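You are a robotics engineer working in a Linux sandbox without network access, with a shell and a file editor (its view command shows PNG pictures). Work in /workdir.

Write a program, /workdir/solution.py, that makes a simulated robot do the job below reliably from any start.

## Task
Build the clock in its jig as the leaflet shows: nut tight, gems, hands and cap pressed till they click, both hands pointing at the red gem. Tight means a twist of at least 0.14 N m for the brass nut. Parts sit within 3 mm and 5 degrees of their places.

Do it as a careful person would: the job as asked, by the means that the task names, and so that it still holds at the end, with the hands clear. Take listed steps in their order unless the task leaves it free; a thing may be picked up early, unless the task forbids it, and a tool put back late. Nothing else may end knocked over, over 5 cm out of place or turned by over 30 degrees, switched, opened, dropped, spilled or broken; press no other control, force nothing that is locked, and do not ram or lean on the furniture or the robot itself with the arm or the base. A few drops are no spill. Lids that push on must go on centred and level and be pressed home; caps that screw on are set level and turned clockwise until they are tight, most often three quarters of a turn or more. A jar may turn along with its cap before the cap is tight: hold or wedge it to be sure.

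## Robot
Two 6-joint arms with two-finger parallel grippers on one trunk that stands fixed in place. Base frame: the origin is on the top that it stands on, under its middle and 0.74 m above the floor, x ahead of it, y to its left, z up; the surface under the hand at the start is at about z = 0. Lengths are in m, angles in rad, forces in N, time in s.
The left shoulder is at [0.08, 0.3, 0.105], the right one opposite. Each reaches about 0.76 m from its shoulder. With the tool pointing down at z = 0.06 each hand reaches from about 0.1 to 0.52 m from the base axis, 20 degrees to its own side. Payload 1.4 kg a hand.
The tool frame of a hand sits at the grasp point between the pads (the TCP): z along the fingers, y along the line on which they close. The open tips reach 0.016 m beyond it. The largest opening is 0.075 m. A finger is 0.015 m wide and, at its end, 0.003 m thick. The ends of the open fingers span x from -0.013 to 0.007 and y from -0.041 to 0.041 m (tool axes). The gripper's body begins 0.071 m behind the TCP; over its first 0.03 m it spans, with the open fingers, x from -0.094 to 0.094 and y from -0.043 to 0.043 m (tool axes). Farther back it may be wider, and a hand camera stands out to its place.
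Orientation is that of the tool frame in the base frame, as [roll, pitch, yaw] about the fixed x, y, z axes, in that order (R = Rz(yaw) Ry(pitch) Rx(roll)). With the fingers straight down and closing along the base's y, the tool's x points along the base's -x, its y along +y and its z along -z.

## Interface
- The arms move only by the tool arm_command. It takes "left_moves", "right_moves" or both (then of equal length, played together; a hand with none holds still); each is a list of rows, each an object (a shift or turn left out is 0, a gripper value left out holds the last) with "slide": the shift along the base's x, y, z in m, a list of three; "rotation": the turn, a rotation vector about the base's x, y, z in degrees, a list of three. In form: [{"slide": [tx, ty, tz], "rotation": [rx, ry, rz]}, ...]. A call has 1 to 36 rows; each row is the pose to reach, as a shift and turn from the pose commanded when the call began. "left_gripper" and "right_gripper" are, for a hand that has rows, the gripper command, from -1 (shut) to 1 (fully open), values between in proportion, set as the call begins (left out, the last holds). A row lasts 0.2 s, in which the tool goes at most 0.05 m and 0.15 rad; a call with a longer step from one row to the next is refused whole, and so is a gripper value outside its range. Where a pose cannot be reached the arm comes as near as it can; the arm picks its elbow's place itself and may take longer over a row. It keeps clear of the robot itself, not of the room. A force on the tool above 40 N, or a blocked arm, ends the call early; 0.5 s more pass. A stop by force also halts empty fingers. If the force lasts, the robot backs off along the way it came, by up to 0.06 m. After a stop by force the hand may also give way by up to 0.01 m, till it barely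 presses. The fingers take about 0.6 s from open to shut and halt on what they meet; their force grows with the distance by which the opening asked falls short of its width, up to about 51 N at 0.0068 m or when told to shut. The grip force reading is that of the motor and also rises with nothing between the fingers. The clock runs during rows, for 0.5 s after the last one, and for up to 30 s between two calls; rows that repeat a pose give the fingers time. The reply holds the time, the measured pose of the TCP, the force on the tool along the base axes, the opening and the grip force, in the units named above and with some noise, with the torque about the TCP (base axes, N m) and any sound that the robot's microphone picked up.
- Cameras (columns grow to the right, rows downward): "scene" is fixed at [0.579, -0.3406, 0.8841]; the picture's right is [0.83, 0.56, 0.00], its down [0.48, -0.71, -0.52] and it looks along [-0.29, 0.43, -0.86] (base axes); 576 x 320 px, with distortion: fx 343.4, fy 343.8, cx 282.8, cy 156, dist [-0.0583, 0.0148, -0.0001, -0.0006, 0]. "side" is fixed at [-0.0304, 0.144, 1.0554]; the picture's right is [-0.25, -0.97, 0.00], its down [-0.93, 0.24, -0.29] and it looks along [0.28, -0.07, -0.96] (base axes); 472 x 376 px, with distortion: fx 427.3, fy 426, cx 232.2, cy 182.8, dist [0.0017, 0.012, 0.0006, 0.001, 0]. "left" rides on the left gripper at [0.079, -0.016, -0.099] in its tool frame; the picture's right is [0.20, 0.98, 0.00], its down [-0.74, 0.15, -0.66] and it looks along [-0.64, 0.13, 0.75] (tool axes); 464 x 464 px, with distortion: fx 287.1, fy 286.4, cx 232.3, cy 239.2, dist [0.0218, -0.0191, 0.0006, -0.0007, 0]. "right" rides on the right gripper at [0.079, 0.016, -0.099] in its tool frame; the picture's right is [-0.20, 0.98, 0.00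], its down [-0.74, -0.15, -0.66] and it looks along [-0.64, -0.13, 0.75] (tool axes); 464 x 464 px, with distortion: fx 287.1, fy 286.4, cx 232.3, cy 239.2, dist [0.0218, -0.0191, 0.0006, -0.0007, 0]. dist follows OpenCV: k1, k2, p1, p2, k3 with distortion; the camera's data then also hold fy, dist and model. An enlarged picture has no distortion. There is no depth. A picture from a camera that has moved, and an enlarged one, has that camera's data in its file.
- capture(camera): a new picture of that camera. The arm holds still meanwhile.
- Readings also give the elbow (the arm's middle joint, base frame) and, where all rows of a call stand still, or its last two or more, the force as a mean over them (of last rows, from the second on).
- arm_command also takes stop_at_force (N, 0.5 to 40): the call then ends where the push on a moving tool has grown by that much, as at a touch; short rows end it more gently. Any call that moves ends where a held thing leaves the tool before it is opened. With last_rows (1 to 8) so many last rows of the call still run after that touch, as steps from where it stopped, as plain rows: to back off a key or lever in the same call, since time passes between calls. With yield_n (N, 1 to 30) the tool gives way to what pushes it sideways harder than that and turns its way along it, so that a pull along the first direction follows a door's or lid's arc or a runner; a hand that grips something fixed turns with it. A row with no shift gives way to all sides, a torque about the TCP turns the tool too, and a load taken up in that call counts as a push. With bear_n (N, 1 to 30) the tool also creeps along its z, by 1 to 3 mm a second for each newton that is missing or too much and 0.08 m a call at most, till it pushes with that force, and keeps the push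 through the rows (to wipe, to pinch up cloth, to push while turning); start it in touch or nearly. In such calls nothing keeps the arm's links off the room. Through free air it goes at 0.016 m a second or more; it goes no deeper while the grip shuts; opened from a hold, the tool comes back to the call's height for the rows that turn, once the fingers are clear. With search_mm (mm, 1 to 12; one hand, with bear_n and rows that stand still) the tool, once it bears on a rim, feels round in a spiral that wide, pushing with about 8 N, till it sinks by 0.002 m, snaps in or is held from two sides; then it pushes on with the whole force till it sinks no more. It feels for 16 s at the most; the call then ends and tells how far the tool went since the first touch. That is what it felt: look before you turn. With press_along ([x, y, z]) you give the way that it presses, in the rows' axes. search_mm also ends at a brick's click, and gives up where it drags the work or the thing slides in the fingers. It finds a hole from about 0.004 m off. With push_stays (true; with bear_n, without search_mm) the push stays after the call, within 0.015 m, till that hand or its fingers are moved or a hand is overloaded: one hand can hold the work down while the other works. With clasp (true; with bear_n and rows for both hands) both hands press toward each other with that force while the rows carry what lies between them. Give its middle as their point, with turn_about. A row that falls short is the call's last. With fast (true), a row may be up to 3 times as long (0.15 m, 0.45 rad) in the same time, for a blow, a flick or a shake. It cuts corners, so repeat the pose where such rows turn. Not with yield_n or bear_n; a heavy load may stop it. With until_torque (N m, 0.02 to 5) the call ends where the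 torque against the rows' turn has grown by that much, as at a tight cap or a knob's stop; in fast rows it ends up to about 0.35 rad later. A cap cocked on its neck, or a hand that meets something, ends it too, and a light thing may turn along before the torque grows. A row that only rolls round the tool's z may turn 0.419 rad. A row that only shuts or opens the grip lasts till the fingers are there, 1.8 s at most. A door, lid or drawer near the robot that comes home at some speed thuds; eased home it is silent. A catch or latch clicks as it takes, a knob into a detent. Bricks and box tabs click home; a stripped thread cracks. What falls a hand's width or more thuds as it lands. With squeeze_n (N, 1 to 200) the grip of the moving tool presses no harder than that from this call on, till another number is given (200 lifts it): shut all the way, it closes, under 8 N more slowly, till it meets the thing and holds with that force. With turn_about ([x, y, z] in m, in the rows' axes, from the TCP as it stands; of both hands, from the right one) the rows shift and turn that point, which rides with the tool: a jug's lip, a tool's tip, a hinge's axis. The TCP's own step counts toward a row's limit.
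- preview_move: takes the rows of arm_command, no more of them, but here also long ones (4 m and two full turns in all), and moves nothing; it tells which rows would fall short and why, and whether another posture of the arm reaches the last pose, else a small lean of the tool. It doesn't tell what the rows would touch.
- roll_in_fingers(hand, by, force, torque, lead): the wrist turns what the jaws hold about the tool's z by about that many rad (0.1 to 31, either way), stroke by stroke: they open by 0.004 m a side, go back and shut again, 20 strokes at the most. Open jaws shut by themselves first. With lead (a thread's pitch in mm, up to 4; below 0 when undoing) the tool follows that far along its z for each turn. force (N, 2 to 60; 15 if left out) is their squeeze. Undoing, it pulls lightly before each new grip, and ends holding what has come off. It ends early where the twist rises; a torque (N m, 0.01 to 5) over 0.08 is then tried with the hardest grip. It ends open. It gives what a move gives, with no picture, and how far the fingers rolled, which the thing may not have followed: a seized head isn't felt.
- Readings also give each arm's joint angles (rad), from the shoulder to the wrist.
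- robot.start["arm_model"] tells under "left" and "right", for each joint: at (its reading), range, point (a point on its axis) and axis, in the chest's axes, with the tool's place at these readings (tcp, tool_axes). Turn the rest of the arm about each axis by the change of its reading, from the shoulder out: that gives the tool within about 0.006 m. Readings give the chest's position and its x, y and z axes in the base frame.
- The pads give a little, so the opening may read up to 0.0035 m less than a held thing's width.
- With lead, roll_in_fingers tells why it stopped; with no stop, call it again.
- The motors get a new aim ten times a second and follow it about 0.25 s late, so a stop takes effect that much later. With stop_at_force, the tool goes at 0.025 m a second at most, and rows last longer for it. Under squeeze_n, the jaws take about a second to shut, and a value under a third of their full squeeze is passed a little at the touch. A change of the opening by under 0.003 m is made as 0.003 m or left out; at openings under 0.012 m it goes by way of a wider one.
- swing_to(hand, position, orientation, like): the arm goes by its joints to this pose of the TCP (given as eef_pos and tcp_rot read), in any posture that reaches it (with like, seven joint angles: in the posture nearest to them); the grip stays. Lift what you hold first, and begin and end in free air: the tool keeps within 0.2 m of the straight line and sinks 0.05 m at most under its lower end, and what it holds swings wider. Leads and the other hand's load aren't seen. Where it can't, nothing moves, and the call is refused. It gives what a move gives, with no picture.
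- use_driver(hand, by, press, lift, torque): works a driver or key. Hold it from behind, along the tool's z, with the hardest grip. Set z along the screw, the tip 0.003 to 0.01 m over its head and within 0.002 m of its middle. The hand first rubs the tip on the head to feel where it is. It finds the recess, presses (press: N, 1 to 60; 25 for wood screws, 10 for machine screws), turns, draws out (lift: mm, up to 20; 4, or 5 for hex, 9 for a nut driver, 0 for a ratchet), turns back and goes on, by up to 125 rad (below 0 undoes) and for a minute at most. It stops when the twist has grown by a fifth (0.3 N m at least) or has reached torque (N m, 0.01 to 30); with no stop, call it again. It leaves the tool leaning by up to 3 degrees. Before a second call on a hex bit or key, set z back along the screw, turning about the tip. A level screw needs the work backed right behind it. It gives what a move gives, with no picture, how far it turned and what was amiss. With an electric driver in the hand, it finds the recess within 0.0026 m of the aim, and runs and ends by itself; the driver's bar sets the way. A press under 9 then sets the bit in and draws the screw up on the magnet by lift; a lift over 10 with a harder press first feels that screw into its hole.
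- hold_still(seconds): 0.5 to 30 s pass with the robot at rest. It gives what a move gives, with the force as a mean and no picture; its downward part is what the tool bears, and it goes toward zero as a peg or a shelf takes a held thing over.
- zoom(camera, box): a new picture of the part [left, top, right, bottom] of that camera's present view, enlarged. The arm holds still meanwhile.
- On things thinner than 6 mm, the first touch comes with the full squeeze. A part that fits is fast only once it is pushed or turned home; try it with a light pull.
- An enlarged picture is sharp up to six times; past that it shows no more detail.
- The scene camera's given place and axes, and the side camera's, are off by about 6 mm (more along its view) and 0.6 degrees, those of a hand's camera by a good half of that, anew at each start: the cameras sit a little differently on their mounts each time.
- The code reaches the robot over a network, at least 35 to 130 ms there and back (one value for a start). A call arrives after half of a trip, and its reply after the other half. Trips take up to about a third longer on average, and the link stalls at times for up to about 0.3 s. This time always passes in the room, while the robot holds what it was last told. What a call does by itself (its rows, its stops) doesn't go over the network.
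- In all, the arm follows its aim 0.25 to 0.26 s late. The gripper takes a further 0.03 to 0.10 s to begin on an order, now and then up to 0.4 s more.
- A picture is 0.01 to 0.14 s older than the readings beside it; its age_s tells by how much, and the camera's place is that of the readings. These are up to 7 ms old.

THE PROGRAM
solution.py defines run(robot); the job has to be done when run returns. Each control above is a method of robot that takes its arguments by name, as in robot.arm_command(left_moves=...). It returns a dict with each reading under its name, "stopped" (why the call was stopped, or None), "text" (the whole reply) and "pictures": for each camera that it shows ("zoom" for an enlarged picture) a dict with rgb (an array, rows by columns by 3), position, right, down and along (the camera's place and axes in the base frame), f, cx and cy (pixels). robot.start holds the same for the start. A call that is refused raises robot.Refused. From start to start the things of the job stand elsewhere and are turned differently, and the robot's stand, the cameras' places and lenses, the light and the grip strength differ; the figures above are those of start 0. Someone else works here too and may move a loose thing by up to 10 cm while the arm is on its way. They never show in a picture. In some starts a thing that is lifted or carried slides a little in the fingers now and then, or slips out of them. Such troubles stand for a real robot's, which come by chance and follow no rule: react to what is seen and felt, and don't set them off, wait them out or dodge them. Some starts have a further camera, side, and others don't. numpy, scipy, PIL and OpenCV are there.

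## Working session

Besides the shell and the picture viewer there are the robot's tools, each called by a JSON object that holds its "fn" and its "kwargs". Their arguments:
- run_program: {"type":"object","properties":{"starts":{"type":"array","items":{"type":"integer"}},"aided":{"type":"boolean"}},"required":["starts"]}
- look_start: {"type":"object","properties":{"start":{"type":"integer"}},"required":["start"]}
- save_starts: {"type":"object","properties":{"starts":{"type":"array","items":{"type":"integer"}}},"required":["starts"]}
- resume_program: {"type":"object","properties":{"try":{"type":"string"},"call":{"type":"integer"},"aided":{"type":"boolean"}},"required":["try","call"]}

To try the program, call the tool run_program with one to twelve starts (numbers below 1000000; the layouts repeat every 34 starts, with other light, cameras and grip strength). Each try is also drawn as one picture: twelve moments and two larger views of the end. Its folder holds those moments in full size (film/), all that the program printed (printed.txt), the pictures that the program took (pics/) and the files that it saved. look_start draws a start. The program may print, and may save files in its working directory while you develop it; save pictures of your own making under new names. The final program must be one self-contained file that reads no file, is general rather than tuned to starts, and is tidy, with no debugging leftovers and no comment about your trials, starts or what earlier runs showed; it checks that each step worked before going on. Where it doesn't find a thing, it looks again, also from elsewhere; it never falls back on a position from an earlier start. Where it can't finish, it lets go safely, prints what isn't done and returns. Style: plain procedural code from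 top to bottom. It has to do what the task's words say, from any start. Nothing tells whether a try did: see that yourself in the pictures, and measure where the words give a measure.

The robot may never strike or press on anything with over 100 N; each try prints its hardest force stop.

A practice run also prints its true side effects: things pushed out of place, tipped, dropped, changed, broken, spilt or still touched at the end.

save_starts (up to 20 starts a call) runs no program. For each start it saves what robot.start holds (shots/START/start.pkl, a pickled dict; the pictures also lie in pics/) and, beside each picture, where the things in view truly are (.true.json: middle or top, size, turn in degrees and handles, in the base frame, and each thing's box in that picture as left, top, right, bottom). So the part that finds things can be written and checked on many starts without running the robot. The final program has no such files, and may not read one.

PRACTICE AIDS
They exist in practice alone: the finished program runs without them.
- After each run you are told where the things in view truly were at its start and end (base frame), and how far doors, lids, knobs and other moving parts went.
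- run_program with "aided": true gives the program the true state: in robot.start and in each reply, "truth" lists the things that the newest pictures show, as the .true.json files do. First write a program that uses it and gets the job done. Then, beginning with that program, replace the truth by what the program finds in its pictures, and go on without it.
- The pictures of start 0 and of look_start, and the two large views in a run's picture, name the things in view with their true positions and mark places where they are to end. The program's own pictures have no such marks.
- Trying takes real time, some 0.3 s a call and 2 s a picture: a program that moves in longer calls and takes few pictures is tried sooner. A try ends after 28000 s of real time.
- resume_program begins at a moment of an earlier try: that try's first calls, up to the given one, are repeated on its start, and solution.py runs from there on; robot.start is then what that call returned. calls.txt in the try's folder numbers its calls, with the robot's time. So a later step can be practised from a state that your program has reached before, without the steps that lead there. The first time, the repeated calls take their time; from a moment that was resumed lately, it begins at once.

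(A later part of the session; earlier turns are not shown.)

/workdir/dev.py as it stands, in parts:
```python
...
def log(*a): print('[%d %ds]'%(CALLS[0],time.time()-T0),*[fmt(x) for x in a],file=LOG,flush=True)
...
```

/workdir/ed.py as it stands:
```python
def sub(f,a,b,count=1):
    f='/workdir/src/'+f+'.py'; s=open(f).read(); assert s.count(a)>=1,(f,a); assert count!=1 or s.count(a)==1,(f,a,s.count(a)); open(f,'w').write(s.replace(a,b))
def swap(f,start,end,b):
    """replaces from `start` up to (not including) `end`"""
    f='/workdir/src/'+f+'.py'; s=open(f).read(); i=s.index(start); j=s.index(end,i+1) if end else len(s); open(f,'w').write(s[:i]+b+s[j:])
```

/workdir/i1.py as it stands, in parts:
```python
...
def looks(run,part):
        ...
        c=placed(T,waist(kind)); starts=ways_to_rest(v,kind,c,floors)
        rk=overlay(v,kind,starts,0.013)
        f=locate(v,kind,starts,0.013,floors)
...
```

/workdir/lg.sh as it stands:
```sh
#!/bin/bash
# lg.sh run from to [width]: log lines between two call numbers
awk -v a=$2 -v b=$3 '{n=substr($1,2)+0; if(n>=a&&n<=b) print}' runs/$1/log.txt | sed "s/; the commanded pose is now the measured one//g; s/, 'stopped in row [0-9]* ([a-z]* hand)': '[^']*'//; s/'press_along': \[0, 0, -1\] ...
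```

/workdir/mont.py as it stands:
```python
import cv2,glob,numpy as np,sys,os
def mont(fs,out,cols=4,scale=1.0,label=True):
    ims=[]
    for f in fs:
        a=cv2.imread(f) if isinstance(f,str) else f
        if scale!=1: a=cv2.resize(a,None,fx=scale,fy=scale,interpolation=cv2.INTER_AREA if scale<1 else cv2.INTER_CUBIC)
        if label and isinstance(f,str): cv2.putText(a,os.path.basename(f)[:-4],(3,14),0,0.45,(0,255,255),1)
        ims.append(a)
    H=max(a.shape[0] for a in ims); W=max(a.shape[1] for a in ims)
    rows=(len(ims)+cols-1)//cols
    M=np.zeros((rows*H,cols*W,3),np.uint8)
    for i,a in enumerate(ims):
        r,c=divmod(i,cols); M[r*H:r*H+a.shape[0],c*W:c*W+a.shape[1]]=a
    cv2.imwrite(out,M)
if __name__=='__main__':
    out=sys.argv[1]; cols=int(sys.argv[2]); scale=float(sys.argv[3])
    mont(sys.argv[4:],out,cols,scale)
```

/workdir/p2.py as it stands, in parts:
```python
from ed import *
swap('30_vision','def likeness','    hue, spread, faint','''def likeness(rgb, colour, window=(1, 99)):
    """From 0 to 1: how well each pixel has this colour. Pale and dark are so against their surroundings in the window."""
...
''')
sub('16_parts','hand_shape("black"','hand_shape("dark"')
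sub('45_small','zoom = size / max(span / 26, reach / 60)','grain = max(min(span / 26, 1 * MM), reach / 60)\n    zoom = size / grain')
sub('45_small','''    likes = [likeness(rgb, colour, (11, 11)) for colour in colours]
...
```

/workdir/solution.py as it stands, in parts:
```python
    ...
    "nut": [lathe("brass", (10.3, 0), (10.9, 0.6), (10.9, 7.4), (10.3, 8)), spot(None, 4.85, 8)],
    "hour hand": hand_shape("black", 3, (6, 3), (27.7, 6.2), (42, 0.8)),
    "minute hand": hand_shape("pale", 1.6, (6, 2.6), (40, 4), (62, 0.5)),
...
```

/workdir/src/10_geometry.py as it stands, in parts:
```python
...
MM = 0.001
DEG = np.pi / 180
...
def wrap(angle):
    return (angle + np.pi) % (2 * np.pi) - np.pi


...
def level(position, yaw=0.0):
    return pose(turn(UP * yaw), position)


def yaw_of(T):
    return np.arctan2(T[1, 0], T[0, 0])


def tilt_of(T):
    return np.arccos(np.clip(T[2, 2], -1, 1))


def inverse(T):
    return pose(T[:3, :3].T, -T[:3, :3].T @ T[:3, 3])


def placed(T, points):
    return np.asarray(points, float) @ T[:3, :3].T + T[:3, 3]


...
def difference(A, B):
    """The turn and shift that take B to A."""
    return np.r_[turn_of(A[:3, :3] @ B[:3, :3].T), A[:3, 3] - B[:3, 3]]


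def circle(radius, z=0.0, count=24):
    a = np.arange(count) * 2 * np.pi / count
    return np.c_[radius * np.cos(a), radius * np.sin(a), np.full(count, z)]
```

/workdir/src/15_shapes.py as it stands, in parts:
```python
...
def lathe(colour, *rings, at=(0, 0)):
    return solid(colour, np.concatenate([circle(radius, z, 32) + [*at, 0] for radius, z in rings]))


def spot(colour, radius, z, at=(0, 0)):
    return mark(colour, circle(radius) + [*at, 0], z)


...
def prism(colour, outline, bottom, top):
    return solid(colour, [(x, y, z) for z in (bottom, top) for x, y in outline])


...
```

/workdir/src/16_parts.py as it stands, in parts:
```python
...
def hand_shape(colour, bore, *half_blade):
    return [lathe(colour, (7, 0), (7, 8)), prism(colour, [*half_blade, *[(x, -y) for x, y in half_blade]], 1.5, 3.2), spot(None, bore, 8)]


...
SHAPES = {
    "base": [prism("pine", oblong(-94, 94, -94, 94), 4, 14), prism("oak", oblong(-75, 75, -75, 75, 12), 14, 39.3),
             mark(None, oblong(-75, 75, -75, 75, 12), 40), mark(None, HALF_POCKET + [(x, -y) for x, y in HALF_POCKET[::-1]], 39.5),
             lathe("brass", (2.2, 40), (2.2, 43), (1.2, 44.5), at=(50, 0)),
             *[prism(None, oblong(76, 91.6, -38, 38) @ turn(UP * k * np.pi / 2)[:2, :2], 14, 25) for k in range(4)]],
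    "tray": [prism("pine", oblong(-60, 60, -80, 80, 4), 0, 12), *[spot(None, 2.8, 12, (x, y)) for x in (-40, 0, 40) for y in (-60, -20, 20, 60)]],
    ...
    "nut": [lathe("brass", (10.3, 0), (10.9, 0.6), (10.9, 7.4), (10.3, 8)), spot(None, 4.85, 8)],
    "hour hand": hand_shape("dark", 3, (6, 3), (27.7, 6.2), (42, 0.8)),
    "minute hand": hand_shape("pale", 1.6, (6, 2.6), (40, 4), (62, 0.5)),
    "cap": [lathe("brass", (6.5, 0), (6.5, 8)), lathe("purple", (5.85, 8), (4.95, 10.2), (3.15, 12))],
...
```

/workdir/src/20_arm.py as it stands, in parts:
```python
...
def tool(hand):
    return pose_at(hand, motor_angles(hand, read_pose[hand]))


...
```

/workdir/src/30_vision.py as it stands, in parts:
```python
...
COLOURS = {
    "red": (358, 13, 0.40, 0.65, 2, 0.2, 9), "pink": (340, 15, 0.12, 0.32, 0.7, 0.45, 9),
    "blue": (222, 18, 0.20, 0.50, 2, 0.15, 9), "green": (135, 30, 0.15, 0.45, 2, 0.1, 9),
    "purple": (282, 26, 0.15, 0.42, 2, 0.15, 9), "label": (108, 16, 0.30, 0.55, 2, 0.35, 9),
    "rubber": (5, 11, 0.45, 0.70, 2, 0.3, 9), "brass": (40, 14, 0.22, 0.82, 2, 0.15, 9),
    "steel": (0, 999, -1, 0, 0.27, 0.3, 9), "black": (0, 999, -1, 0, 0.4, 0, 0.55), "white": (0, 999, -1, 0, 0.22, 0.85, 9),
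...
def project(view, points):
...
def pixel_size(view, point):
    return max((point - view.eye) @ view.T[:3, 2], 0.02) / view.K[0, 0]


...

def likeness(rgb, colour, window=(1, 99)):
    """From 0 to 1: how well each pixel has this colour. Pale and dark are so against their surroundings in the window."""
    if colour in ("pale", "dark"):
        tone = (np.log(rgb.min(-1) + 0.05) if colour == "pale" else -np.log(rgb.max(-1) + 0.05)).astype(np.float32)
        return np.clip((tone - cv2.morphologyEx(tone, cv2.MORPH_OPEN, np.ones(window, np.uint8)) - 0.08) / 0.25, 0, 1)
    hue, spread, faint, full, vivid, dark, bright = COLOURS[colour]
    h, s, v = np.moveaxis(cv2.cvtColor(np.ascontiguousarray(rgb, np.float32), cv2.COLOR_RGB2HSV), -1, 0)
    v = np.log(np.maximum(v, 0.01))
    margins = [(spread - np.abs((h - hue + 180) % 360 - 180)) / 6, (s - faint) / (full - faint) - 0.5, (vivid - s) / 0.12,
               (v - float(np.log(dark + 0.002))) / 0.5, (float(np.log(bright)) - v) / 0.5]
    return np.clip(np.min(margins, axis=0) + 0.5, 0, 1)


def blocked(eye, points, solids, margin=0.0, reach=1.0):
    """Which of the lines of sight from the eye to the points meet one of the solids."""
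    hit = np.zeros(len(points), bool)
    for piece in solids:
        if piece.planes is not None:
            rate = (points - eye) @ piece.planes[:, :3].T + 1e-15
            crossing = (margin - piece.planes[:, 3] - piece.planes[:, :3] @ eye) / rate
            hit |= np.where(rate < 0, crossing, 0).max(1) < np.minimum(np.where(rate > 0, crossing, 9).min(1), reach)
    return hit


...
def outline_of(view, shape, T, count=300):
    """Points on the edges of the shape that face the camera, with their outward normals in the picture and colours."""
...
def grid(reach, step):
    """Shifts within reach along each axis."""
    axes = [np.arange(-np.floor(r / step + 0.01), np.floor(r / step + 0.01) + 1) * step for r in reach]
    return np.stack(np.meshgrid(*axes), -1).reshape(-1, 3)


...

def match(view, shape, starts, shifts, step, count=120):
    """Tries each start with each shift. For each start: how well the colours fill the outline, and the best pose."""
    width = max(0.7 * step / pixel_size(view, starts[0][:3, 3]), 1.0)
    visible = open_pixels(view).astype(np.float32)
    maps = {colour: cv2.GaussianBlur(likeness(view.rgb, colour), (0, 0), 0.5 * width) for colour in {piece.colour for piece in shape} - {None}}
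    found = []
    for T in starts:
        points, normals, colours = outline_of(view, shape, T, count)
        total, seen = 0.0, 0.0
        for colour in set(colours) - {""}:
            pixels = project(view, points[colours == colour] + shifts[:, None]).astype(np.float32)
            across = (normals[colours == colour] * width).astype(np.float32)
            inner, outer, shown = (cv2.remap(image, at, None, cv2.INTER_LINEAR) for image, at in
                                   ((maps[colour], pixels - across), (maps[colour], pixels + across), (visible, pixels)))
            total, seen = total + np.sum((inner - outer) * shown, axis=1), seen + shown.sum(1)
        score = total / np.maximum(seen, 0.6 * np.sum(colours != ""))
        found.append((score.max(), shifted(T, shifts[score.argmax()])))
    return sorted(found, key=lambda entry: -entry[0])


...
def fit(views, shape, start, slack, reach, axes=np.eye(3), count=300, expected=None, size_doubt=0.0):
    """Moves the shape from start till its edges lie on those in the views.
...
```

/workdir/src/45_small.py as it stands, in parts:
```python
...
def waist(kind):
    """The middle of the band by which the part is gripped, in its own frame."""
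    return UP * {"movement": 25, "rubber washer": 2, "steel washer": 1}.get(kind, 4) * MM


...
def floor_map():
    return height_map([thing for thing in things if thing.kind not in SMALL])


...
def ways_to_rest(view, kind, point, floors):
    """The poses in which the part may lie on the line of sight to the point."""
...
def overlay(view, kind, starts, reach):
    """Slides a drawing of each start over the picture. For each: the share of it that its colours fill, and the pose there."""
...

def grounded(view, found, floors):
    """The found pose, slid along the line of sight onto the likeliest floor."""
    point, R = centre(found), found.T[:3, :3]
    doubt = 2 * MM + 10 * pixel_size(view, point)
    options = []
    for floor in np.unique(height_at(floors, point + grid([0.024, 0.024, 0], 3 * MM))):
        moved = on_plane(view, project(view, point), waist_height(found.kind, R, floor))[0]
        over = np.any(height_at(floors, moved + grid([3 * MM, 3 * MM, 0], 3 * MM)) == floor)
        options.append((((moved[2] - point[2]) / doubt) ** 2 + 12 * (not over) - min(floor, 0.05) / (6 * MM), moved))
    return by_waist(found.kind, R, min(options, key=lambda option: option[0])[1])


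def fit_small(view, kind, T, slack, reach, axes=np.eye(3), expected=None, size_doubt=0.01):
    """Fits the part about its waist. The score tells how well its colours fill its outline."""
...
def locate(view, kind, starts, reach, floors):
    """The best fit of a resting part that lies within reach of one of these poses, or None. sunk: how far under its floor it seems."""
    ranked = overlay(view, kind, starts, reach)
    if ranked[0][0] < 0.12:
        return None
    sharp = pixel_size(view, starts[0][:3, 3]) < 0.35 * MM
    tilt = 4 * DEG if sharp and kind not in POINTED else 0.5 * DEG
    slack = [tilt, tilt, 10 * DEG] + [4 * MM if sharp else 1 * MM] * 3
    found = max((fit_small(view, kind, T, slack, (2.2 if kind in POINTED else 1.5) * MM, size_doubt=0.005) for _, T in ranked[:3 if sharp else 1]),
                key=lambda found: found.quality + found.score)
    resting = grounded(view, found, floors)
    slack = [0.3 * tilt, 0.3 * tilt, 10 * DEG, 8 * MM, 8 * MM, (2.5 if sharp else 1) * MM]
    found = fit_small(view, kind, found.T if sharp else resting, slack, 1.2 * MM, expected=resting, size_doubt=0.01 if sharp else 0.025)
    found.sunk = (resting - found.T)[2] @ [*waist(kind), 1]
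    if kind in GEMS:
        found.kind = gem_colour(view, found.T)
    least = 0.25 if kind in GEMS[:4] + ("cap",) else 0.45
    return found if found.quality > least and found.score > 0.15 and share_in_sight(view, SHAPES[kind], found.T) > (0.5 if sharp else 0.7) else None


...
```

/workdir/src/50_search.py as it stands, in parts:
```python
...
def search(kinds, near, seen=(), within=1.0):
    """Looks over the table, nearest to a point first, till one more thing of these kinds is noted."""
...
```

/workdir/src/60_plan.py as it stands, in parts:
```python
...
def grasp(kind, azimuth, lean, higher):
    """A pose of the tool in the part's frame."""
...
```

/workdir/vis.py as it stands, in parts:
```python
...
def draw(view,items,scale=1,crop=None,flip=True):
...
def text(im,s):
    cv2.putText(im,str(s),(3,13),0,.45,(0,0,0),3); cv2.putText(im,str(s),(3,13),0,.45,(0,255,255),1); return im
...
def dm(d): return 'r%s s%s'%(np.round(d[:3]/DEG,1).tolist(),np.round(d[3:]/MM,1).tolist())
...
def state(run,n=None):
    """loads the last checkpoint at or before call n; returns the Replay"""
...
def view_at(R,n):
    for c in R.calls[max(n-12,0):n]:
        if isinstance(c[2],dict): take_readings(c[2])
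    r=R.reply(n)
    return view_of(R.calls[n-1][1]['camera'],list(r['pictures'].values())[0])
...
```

View /workdir/v/a.png

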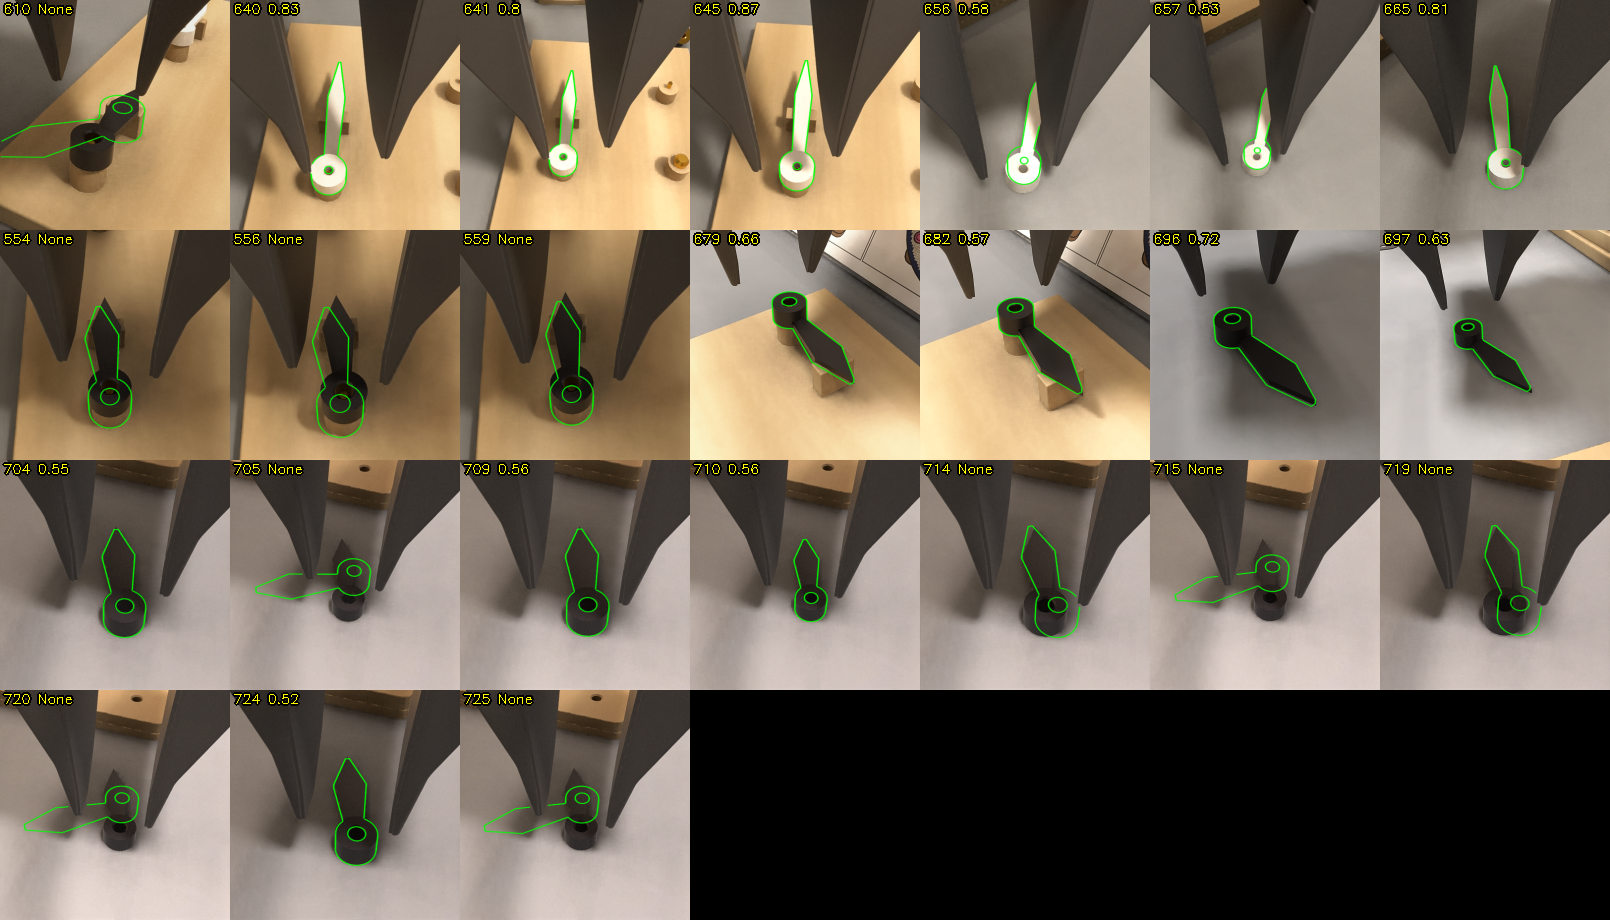

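```bash
cd /workdir; cat > p3.py <<'EOF'
from ed import *
swap('30_vision','def likeness','def blocked','''def standing_out(tone, window):
    """From 0 to 1: how far each pixel rises over its surroundings in the window."""
    tone = tone.astype(np.float32)
    return np.clip((tone - cv2.morphologyEx(tone, cv2.MORPH_OPEN, np.ones(window, np.uint8)) - 0.08) / 0.25, 0, 1)


def likeness(rgb, colour, window=(1, 99)):
    """From 0 to 1: how well each pixel has this colour. Pale and black also have to stand out within the window."""
    if colour == "pale":
        return standing_out(np.log(rgb.min(-1) + 0.05), window)
    hue, spread, faint, full, vivid, dark, bright = COLOURS[colour]
    h, s, v = np.moveaxis(cv2.cvtColor(np.ascontiguousarray(rgb, np.float32), cv2.COLOR_RGB2HSV), -1, 0)
    v = np.log(np.maximum(v, 0.01))
    margins = [(spread - np.abs((h - hue + 180) % 360 - 180)) / 6, (s - faint) / (full - faint) - 0.5, (vivid - s) / 0.12,
               (v - float(np.log(dark + 0.002))) / 0.5, (float(np.log(bright)) - v) / 0.5]
    return np.clip(np.min(margins, axis=0) + 0.5, 0, 1) * (standing_out(-v, window) if colour == "black" else 1)


def contrast(rgb, colour):
    """From 0 to 1: how much paler, or else darker, each pixel is than those right round it. Soft shadows don't count."""
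    tone = np.log(rgb.min(-1) + 0.05) if colour == "pale" else -np.log(rgb.max(-1) + 0.05)
    return np.clip(0.5 + (tone - cv2.GaussianBlur(tone, (0, 0), 4)) / 0.15, 0, 1)


''')
sub('16_parts','hand_shape("dark"','hand_shape("black"')
sub('30_vision','def match(view, shape, starts, shifts, step, count=120):','def match(view, shape, starts, shifts, step, count=120, rate=likeness):')
sub('30_vision','cv2.GaussianBlur(likeness(view.rgb, colour), (0, 0), 0.5 * width)','cv2.GaussianBlur(rate(view.rgb, colour), (0, 0), 0.5 * width)')
sub('45_small','''    ranked = overlay(view, kind, starts, reach)
    if ranked[0][0] < 0.12:
        return None
    sharp = pixel_size(view, starts[0][:3, 3]) < 0.35 * MM
''','''    sharp = pixel_size(view, starts[0][:3, 3]) < 0.35 * MM
    ranked = trace(view, kind, starts, reach) if sharp and "hand" in kind else overlay(view, kind, starts, reach)
    if ranked[0][0] < 0.12:
        return None
''')
sub('45_small','def grounded(','''def trace(view, kind, starts, reach):
    """Slides the outline of a clock hand over the picture's sharp edges, turning it a little. Gives what overlay gives."""
    turned = [T @ level((0, 0, 0), a * DEG) for T in starts for a in (-2.7, 0, 2.7)]
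    return match(view, SHAPES[kind], turned, grid([reach, reach, 0], 0.8 * MM), 0.8 * MM, 100, contrast)


def grounded(''')
EOF
python3 p3.py; sed -i 's/rk=overlay(v,kind,starts,0.013)/starts=[S for S in starts if kind not in POINTED or abs(wrap(yaw_of(S)-yaw_of(T)))<20*DEG]; rk=(trace if "hand" in kind else overlay)(v,kind,starts,0.013)/' i1.py; python3 i1.py hand 029_start3 029_start6 029_start20
```

```text
029_start3 610 hour hand True ov 0.43 (499.7 38.8 17.9 y-91.9 t1.5) q0.59 s0.61 sunk0.3 0.3s
029_start3 640 minute hand False ov 0.71 (495.0 -62.8 16.0 y-93.3 t0.9) q0.83 s0.71 sunk2.1 0.3s
029_start3 641 minute hand False ov 0.76 (495.0 -62.6 16.4 y-93.3 t0.7) q0.80 s0.75 sunk1.7 0.3s
029_start3 645 minute hand True ov 0.80 (494.9 -63.3 15.6 y-93.3 t0.8) q0.87 s0.82 sunk2.5 0.3s
029_start3 656 minute hand False ov 0.66 (148.9 59.4 0.0 y-50.8 t0.4) q0.79 s0.37 sunk0.0 0.2s
029_start3 657 minute hand False ov 0.68 (148.8 59.4 0.1 y-50.9 t0.3) q0.78 s0.36 sunk-0.1 0.3s
029_start3 665 minute hand True ov 0.65 (149.2 55.7 -0.4 y-51.1 t1.8) q0.81 s0.47 sunk0.6 0.3s
029_start6 554 hour hand True ov 0.37 (474.7 163.5 17.7 y-91.4 t2.5) q0.53 s0.61 sunk0.6 0.3s
029_start6 556 hour hand True ov 0.45 (474.7 162.9 18.0 y-91.4 t2.5) q0.56 s0.66 sunk0.3 0.3s
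029_start6 559 hour hand True ov 0.44 (474.6 162.9 17.1 y-91.3 t2.6) q0.53 s0.69 sunk1.2 0.3s
029_start20 679 hour hand True ov 0.51 (498.2 -25.9 14.9 y-91.3 t1.2) q0.54 s0.69 sunk3.2 0.3s
029_start20 682 hour hand True ov 0.53 (498.8 -25.1 15.4 y-90.9 t1.6) q0.59 s0.69 sunk2.8 0.3s
029_start20 696 hour hand False ov 0.60 (137.9 57.4 0.9 y-64.4 t1.7) q0.73 s0.73 sunk-0.7 0.3s
029_start20 697 hour hand False ov 0.64 (137.9 58.7 0.1 y-64.7 t1.2) q0.64 s0.76 sunk0.0 0.3s
029_start20 704 hour hand False ov 0.28 (140.8 49.8 -4.3 y-64.0 t1.5) q0.57 s0.51 sunk4.5 0.3s
029_start20 705 hour hand False ov 0.37 (140.7 50.1 -4.0 y-63.9 t0.9) q0.60 s0.54 sunk4.1 0.3s
029_start20 709 hour hand False ov 0.26 (140.5 50.5 -3.3 y-64.0 t1.6) q0.58 s0.56 sunk3.5 0.3s
029_start20 710 hour hand False ov 0.35 (140.7 50.2 -3.8 y-64.0 t1.1) q0.58 s0.56 sunk3.9 0.3s
029_start20 714 hour hand False ov 0.24 (140.8 49.5 -4.0 y-64.0 t1.4) q0.57 s0.53 sunk4.2 0.3s
029_start20 715 hour hand False ov 0.29 (140.6 50.1 -3.3 y-64.0 t1.0) q0.59 s0.58 sunk3.4 0.3s
029_start20 719 hour hand False ov 0.22 (140.4 50.2 -3.5 y-64.0 t1.6) q0.57 s0.54 sunk3.7 0.3s
029_start20 720 hour hand False ov 0.29 (140.2 50.5 -3.3 y-64.0 t1.2) q0.59 s0.60 sunk3.4 0.3s
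029_start20 724 hour hand False ov 0.21 (140.4 50.1 -3.3 y-64.0 t1.2) q0.54 s0.53 sunk3.5 0.3s
029_start20 725 hour hand False ov 0.30 (140.3 50.1 -3.3 y-64.0 t1.0) q0.59 s0.55 sunk3.4 0.3s
```

View /workdir/v/a.png

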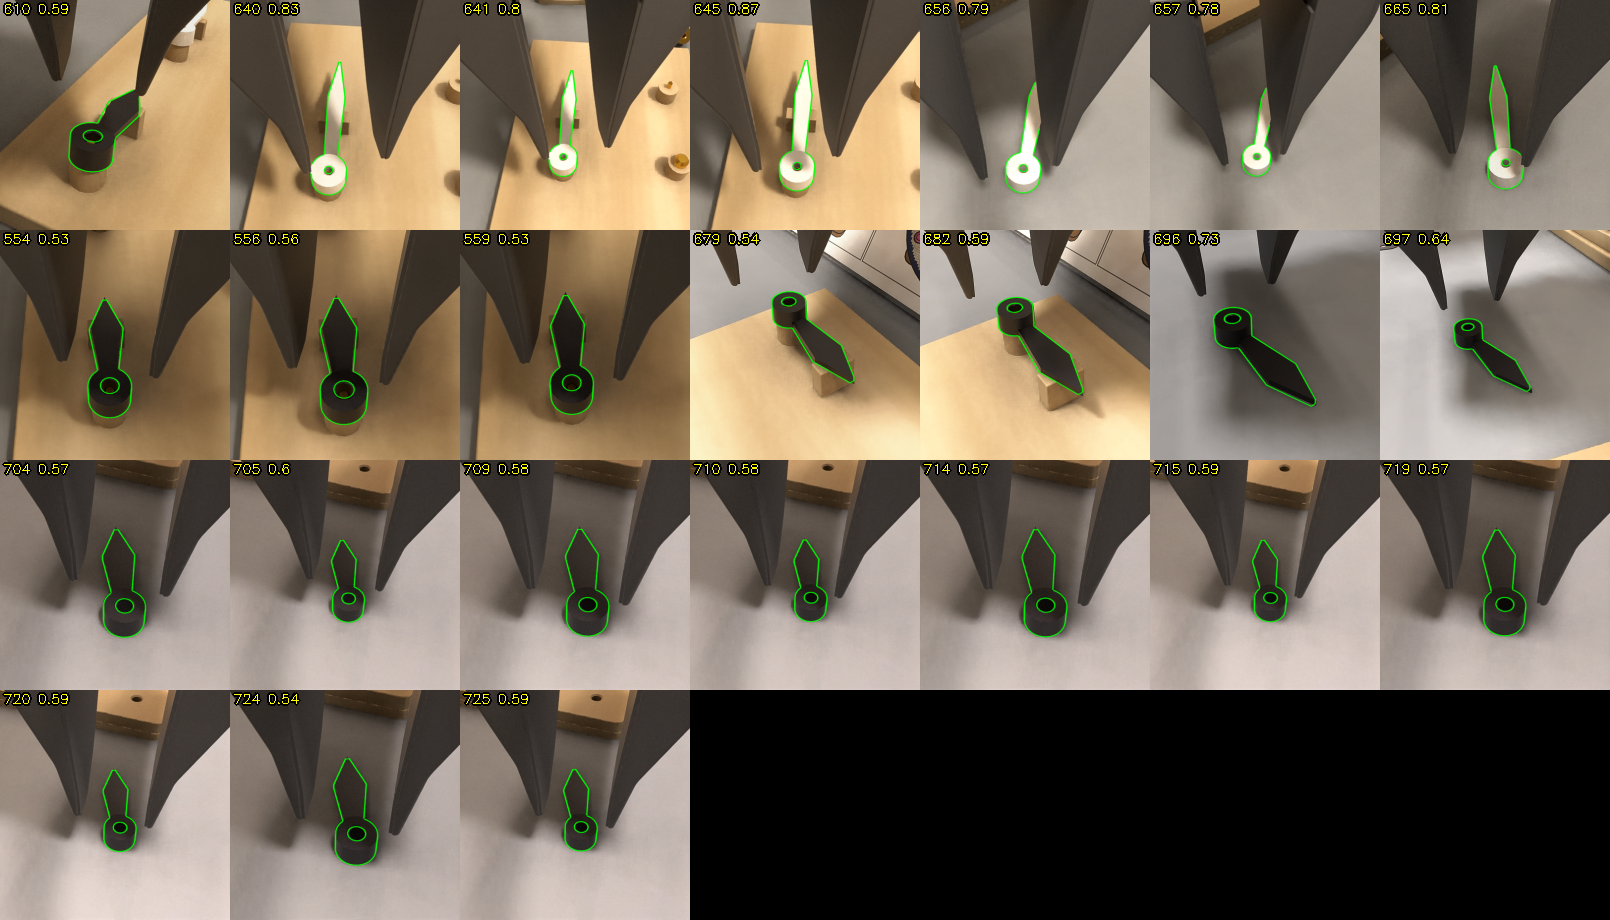

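```bash
cd /workdir; for r in 20 3 6 9 2 14; do echo -n "s$r: "; grep -a "\] inspect [lr]" runs/029_start$r/log.txt | awk '{printf "%s%s(%s,%s)%.1f ", substr($4,1,1), substr($5,1,3), substr($(NF-14),2,3), int($(NF-13)), $NF}'; echo; done
```

```text
s20: lmov(242,352)0.4 lrub(434,-33)0.3 rste(437,-81)1.8 rnut(438,-131)3.1 lred(348,-150)-1.1 lred(139,32)-1.0 lred(138,32)-1.0 lblu(163,-33)0.7 lblu(243,-69)-1.2 rblu(338,-115)0.6 rblu(138,28)-1.6 rblu(139,27)-0.8 lgre(205,-71)-0.2 lgre(207,85)-0.3 lgre(208,-154)-0.3 lgre(171,-116)-0.2 lgre(168,-116)-0.4 lpin(166,-75)-0.8 lpin(348,-35)0.5 lpin(249,-108)-2.0 lpin(171,-156)-0.7 rhou(498,-26)3.1 rhou(499,-24)0.4 
s3: lmov(489,280)0.4 lrub(435,36)0.2 lste(436,-13)0.2 lnut(434,-65)2.4 lred(375,46)0.6 lblu(474,97)0.4 lblu(146,128)-1.7 lblu(370,-117)-1.3 lgre(193,154)-1.2 lgre(298,14)0.3 lgre(243,-96)-0.8 lgre(245,-96)-0.4 lgre(274,-155)-0.8 lpin(209,202)-1.1 lpin(104,72)-0.9 lpin(125,-11)-1.4 rpin(365,-59)0.1 rpin(137,10)-2.5 lpin(137,5)-0.9 lhou(499,39)-0.2 rmin(494,-63)2.5 lmin(149,55)0.6 
s6: lmov(144,513)-0.3 lrub(413,158)-0.6 lste(413,109)1.4 lnut(411,57)2.5 lred(284,74)0.7 lblu(327,111)0.3 lblu(247,-70)-0.5 lblu(194,145)-0.2 lgre(287,112)0.7 lgre(330,150)0.1 lgre(156,193)-1.2 lgre(274,-31)-0.7 lgre(142,17)-2.0 lgre(141,19)-0.1 lpin(157,97)-0.7 lpin(324,70)0.5 lpin(291,153)0.5 lpin(190,-11)-1.6 lpin(190,-10)-2.3 lhou(473,153)3.6 lhou(474,162)0.8 lhou(474,162)1.3 
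s9: lmov(153,120)0.8 rrub(408,-115)0.3 rste(415,-164)1.3 rnut(421,-212)3.0 lred(152,-54)-0.0 rblu(286,-242)-0.1 rblu(178,29)-1.2 rblu(178,28)-0.1 rblu(178,30)-1.3 lblu(181,27)-0.1 rblu(332,-102)-0.8 lblu(139,0)0.8 lgre(190,-99)-0.0 rgre(190,-95)0.1 lgre(342,-28)0.1 lgre(150,-99)-0.7 lgre(165,-175)-0.8 
s2: lmov(188,368)-0.7 lrub(422,58)0.1 lste(425,13)1.4 lnut(426,-38)2.5 lred(292,-28)0.6 lblu(446,122)0.5 lblu(36.,119)-0.6 lblu(361,-86)0.5 lgre(331,53)0.2 lgre(165,30)-0.2 lgre(294,13)0.8 
s14: lmov(119,186)-0.0 lrub(394,-53)0.6 rste(396,-104)2.0 rnut(399,-153)2.5 lred(271,-125)-2.7 lblu(80.,48)-0.4 rblu(253,-213)0.3 rpin(195,-191)-0.6 rgem(362,-68)-0.5 rgem(362,-69)-0.9 
```

```bash
cd /workdir; cat > i2.py <<'EOF'
from i1 import *
ims=[]
for run,n in (('029_start20',704),('029_start20',696),('029_start6',556),('029_start20',682)):
    _,kind,T,ok=[l for l in looks(run,'hand') if l[0]==n][0]
    R=state(run,n); v=view_at(R,n); floors=floor_map()
    starts=[S for S in ways_to_rest(v,kind,placed(T,waist(kind)),floors) if abs(wrap(yaw_of(S)-yaw_of(T)))<20*DEG]
    f=locate(v,kind,starts,0.013,floors); v.raw=np.clip((v.raw/255)**0.6*300,0,255)
    im=draw(v,[([],f.T)][:0],3); P,N,C=outline_of(v,SHAPES[kind],f.T,150); uv=(project(v,P)+.5)*3-.5; im=im[::-1,::-1].copy()
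    for u in uv: cv2.circle(im,tuple(np.round(u*16).astype(int)),24,(0,255,0),-1,cv2.LINE_AA,4)
    c=(uv.min(0)+uv.max(0))/2; r=int(np.ptp(uv,axis=0).max()*.58)
    ims.append(cv2.resize(cv2.getRectSubPix(im,(2*r,2*r),tuple(map(float,c))),(420,420),interpolation=cv2.INTER_AREA)[::-1,::-1].copy())
mont(ims,'v/a.png',4)
EOF
python3 i2.py
```

```text
(no output)
```

View /workdir/v/a.png

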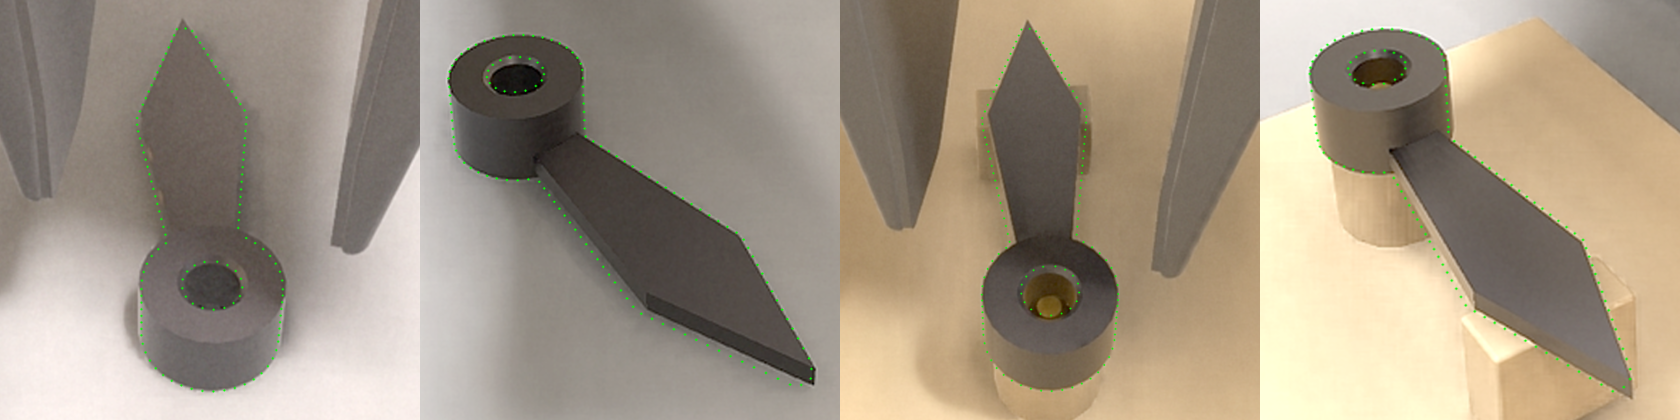

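```bash
cd /workdir; cat > i3.py <<'EOF'
from i1 import *
import vis
def data(kind,runs):
    out=[]
    for run,n in runs:
        _,k,T,ok=[l for l in looks(run,'hand') if l[0]==n][0]
        R=state(run,n); v=view_at(R,n); floors=floor_map()
        starts=[S for S in ways_to_rest(v,kind,placed(T,waist(kind)),floors) if abs(wrap(yaw_of(S)-yaw_of(T)))<20*DEG]
        f=locate(v,kind,starts,0.013,floors); out.append((v,f.T))
    return out
def shape(col,p): return [lathe(col,(7,0),(7,p[7])),prism(col,[(6,p[0]),(p[1],p[2]),(p[3],.1),(p[3],-.1),(p[1],-p[2]),(6,-p[0])],p[4],p[5]),spot(None,p[6],p[7])]
def run(kind,col,runs,p):
    D=data(kind,runs); p=np.array(p,float)
    def val(p,keep=False):
        fs=[fit([v],shape(col,p),T,[3*DEG]*3+[3*MM]*3,0.8*MM,count=260) for v,T in D]
        if keep: D[:]=[(v,f.T) for (v,T),f in zip(D,fs)]
        return np.mean([f.quality for f in fs])
    best=val(p,True); print(best)
    for st in (0.4,0.4,0.2,0.2):
        for i in range(len(p)):
            for s in (st,-st):
                while True:
                    q=p.copy(); q[i]+=s*(2 if i in(1,3) else 1); b=val(q)
                    if b>best+1e-4: best,p=b,q
                    else: break
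        best=val(p,True); print(p,round(best,3),flush=True)
    print([round(T[2,3]/MM,1) for v,T in D],[round(tilt_of(T)/DEG,1) for v,T in D])
if sys.argv[1]=='h': run('hour hand','black',[('029_start20',704),('029_start20',696),('029_start6',556),('029_start20',682),('029_start3',610)],[2.6,27.7,5.5,42.5,2,3.2,3,8])
else: run('minute hand','pale',[('029_start3',640),('029_start3',645),('029_start3',656),('029_start3',665)],[2.6,40,4,62.5,1.5,3.2,1.6,8])
EOF
(python3 i3.py h > v/h.txt &  python3 i3.py m > v/m.txt; wait); cat v/h.txt v/m.txt
```

```text
0.6655895750934848
[ 2.6 27.7  5.9 43.3  2.   3.2  3.4  8. ] 0.729
[ 2.6 27.7  5.9 43.3  1.6  3.2  3.4  8. ] 0.732
[ 2.6 27.7  5.7 42.5  1.2  3.2  3.4  8. ] 0.765
[ 2.6 27.7  5.7 42.5  1.2  3.2  3.4  8. ] 0.764
[np.float64(-1.3), np.float64(-0.0), np.float64(18.3), np.float64(16.3), np.float64(15.7)] [np.float64(1.8), np.float64(2.2), np.float64(0.9), np.float64(0.6), np.float64(0.2)]
0.8573139114903676
[ 2.6 41.6  4.  62.5  1.1  3.2  1.2  8. ] 0.884
[ 2.6 41.6  4.  62.5  1.5  2.8  1.2  8. ] 0.887
[ 2.6 41.6  4.  62.5  1.5  3.   1.2  7.8] 0.888
[ 2.6 41.2  4.  62.5  1.5  3.2  1.2  7.8] 0.89
[np.float64(16.2), np.float64(15.0), np.float64(0.7), np.float64(0.1)] [np.float64(1.4), np.float64(1.3), np.float64(2.8), np.float64(2.1)]
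```

```bash
cd /workdir; cat > p4.py <<'EOF'
from ed import *
sub('16_parts','hand_shape("black", 3, (6, 3), (27.7, 6.2), (42, 0.8))','hand_shape("black", 3.4, (6, 2.6), (27.7, 5.7), (42.5, 0.1))')
sub('16_parts','hand_shape("pale", 1.6, (6, 2.6), (40, 4), (62, 0.5))','hand_shape("pale", 1.3, (6, 2.6), (41, 4), (62.5, 0.1))')
sub('15_shapes','half_blade]], 1.5, 3.2)','half_blade]], 1.3, 3.2)')
EOF
python3 p4.py; ./lg.sh 029_start6 559 612 170 | grep -v "host\|  >" | head -60
```

```text
[559 1667s] inspect left hour hand (474.7 162.5 16.8 y-91.5 t0.6) q 0.51 s 0.49 moved [0.1,-0.1,-1.4] sunk 1.27
[563 1672s] gap 12.2 r[0.2,0.2,0.1] s[-0.9,0.5,0.0]
[568 1683s] in hand hour hand q 0.72 s 0.3 r[-0.1,-2.0,-3.6] s[-0.0,0.2,-0.7] [-0.1,0.2,11.7]
[568 1683s] off [1.6,-0.8,33.7] 3.74
[570 1687s] settled [0.6,-1.2,28.2]
[572 1688s] in hand hour hand q 0.76 s 0.29 r[-0.5,-0.4,-0.2] s[0.2,0.0,-0.2] [0.1,0.2,11.5]
[572 1688s] off [1.1,-0.2,28.2] 0.73
[573 1689s] settled [-0.2,-0.4,24.9]
[574 1697s] sunk to [-2.3,-0.0,19.2] [-0.7,-1.2,3.7]
[575 1708s] sunk to [-2.3,0.3,19.0] [0.5,-0.5,6.5]
[576 1779s] sunk to [-10.0,6.3,1.4] [0.6,-0.8,4.4]
[577 1791s] pressed to [-12.2,6.4,-2.9] [4.0,0.0,27.4]
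[578 1797s] relaxed to [-9.3,6.6,2.7] [-0.1,0.0,-0.3]
[579 1873s] pressed to [-9.1,4.0,1.3] [3.6,3.4,12.0]
[580 1880s] relaxed to [-9.4,3.4,2.7] [-0.8,4.4,-1.4]
[581 1893s] pressed to [-10.7,3.6,-2.6] [4.3,2.0,28.1]
[582 1900s] relaxed to [-9.4,3.2,2.7] [-0.6,3.9,0.1]
[584 1901s] in hand hour hand q 0.74 s 0.29 r[0.7,0.3,-0.7] s[-0.1,-0.1,0.1] [-0.0,0.1,11.6]
[584 1901s] no click at [-9.0,6.0,2.9]
[585 1905s] TROUBLE in set_in the hour hand does not find its way in True
[585 1905s] TROUBLE hour hand the hour hand does not find its way in
[589 1912s] in hand hour hand q 0.82 s 0.29 r[-0.0,-0.1,-0.2] s[-0.0,0.0,-0.0] [-0.1,0.2,11.6]
[589 1912s] off [-3.3,-4.2,32.9] 0.69
[590 1914s] settled [0.6,0.0,29.4]
[592 1914s] in hand hour hand q 0.79 s 0.3 r[-0.7,0.5,0.3] s[0.3,0.1,-0.3] [0.2,0.2,11.3]
[592 1914s] off [0.2,0.0,29.5] 0.68
[594 1918s] settled [-0.1,0.2,22.2]
[595 1922s] sunk to [0.4,-0.2,5.0] [0.1,-0.6,1.7]
[596 1936s] pressed to [-2.3,0.1,-2.5] [2.7,-1.5,28.9]
[597 1943s] relaxed to [0.3,0.2,2.7] [-2.9,-1.1,0.8]
[598 2026s] pressed to [-0.4,-2.3,1.7] [3.7,1.3,10.8]
[599 2032s] relaxed to [-0.5,-2.9,2.6] [-2.1,4.2,-0.5]
[600 2046s] pressed to [-2.1,-2.7,-2.4] [4.7,2.3,28.3]
[601 2053s] relaxed to [-0.3,-2.9,2.5] [-1.4,3.3,-1.0]
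[603 2054s] in hand hour hand q 0.79 s 0.23 r[-0.2,0.5,-0.3] s[0.2,-0.0,-0.5] [0.3,0.1,10.9]
[603 2054s] no click at [0.0,-0.4,3.0]
[607 2065s] lies hour hand (1.4 -0.5 0.4 y8.8 t1.6) 0.51 -0.09
[609 2066s] lies hour hand (0.7 -0.5 1.0 y8.7 t3.6) 0.5 -0.1
[611 2066s] lies hour hand (5.2 0.2 1.0 y7.3 t27.0) 0.58 -0.0
[611 2066s] placed FalseTraceback (most recent call last):
  File "/workdir/p4.py", line 4, in <module>
    sub('15_shapes','half_blade]], 1.5, 3.2)','half_blade]], 1.3, 3.2)')
    ~~~^^^^^^^^^^^^^^^^^^^^^^^^^^^^^^^^^^^^^^^^^^^^^^^^^^^^^^^^^^^^^^^^^
  File "/workdir/ed.py", line 2, in sub
    f='/workdir/src/'+f+'.py'; s=open(f).read(); assert s.count(a)>=1,(f,a); assert count!=1 or s.count(a)==1,(f,a,s.count(a)); open(f,'w').write(s.replace(a,b))
                                                        ^^^^^^^^^^^^^
AssertionError: ('/workdir/src/15_shapes.py', 'half_blade]], 1.5, 3.2)')
```

```bash
cd /workdir; python3 - <<'EOF'
from ed import *
sub('16_parts','half_blade]], 1.5, 3.2)','half_blade]], 1.3, 3.2)')
EOF
cat > i4.py <<'EOF'
# in-hand refit of the clock hands from a fixed prior
from vis import *
ims=[]
for run,kind,ns,az,lean in (('029_start6','hour hand',[568,572,584,589,592,603],None,None),('029_start3','hour hand',[620,624],None,None),('029_start3','minute hand',[652,673],None,None)):
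    L=open(f'runs/{run}/log.txt',errors='ignore').read().split('\n')
    import re
    for n in ns:
        R=state(run,n); v=view_at(R,n)
        pl=[l for l in L if ' plan '+kind in l and int(l[1:].split()[0])<n][-1]
        a,b=[[float(x) for x in m] for m in re.findall(r'\((\S+) (\S+) (\S+) y(\S+) t(\S+)\)',pl)]
        az=round((wrap((b[3]-180-a[3])*DEG)/DEG)/15)*15; lean=float(re.search(r'lean (\S+)',pl)[1])
        inside=inverse(grasp(kind,az*DEG,lean*DEG,0)); ex=v.tool@inside
        slack=[1*DEG,3*DEG,5*DEG,1.5*MM,0.15*MM,2*MM]
        rk=trace(v,kind,[ex@level((0,0,0),a*DEG) for a in(-8,0,8)],4*MM)
        fs=[fit_small(v,kind,T,slack,1.2*MM,v.tool[:3,:3],ex) for T in (ex,rk[0][1])]
        print(run,n,az,lean,*['q%.2f %s |'%(f.quality,dm(difference(inverse(v.tool)@f.T,inside))) for f in fs],'%.2f'%rk[0][0])
        v.raw=np.clip((v.raw/255)**0.6*300,0,255)
        ims.append(text(draw(v,[(SHAPES[kind],max(fs,key=lambda f:f.quality).T)],2,300),n))
mont(ims,'v/a.png',5)
EOF
python3 i4.py
```

```text
029_start6 568 -15 0.0 q0.80 r[0.6, -0.2, -2.7] s[-0.1, 0.1, -2.4] | q0.81 r[0.6, -0.2, -2.7] s[-0.0, 0.1, -2.5] | 0.44
029_start6 572 -15 0.0 q0.82 r[-0.1, 0.1, -2.6] s[0.1, 0.1, -2.6] | q0.82 r[-0.1, 0.1, -2.6] s[0.1, 0.1, -2.6] | 0.37
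029_start6 584 -15 0.0 q0.46 r[2.6, 5.7, 1.6] s[-0.5, 0.1, -0.1] | q0.27 r[0.6, 0.4, -0.0] s[-6.6, -0.9, 12.7] | 0.24
029_start6 589 -15 0.0 q0.85 r[0.8, 0.1, -3.6] s[0.0, 0.1, -2.5] | q0.85 r[0.8, 0.1, -3.6] s[0.0, 0.1, -2.5] | 0.40
029_start6 592 -15 0.0 q0.82 r[0.3, 0.3, -3.4] s[0.2, 0.1, -2.7] | q0.82 r[0.3, 0.3, -3.4] s[0.2, 0.1, -2.7] | 0.35
029_start6 603 -15 0.0 q0.78 r[-1.2, 0.7, -3.6] s[0.1, 0.1, -2.5] | q0.78 r[-1.2, 0.8, -3.6] s[0.1, 0.1, -2.6] | 0.33
029_start3 620 15 25.0 q0.76 r[3.3, -1.8, 7.2] s[-0.6, 0.1, 1.2] | q0.76 r[3.3, -1.9, 7.3] s[-0.8, 0.1, 1.4] | 0.50
029_start3 624 15 25.0 q0.76 r[3.1, -1.8, 7.3] s[-0.4, 0.1, 0.9] | q0.76 r[3.1, -1.8, 7.3] s[-0.4, 0.1, 0.9] | 0.48
029_start3 652 15 -5.0 q0.80 r[0.0, 1.7, 6.5] s[1.3, -0.1, -0.5] | q0.82 r[-0.2, 1.2, 6.5] s[1.2, -0.2, -0.6] | 0.27
029_start3 673 -15 0.0 q0.53 r[0.2, 0.3, 1.0] s[1.0, 0.1, 0.0] | q0.57 r[-0.4, -0.1, 0.8] s[0.8, 0.1, 0.3] | 0.22
```

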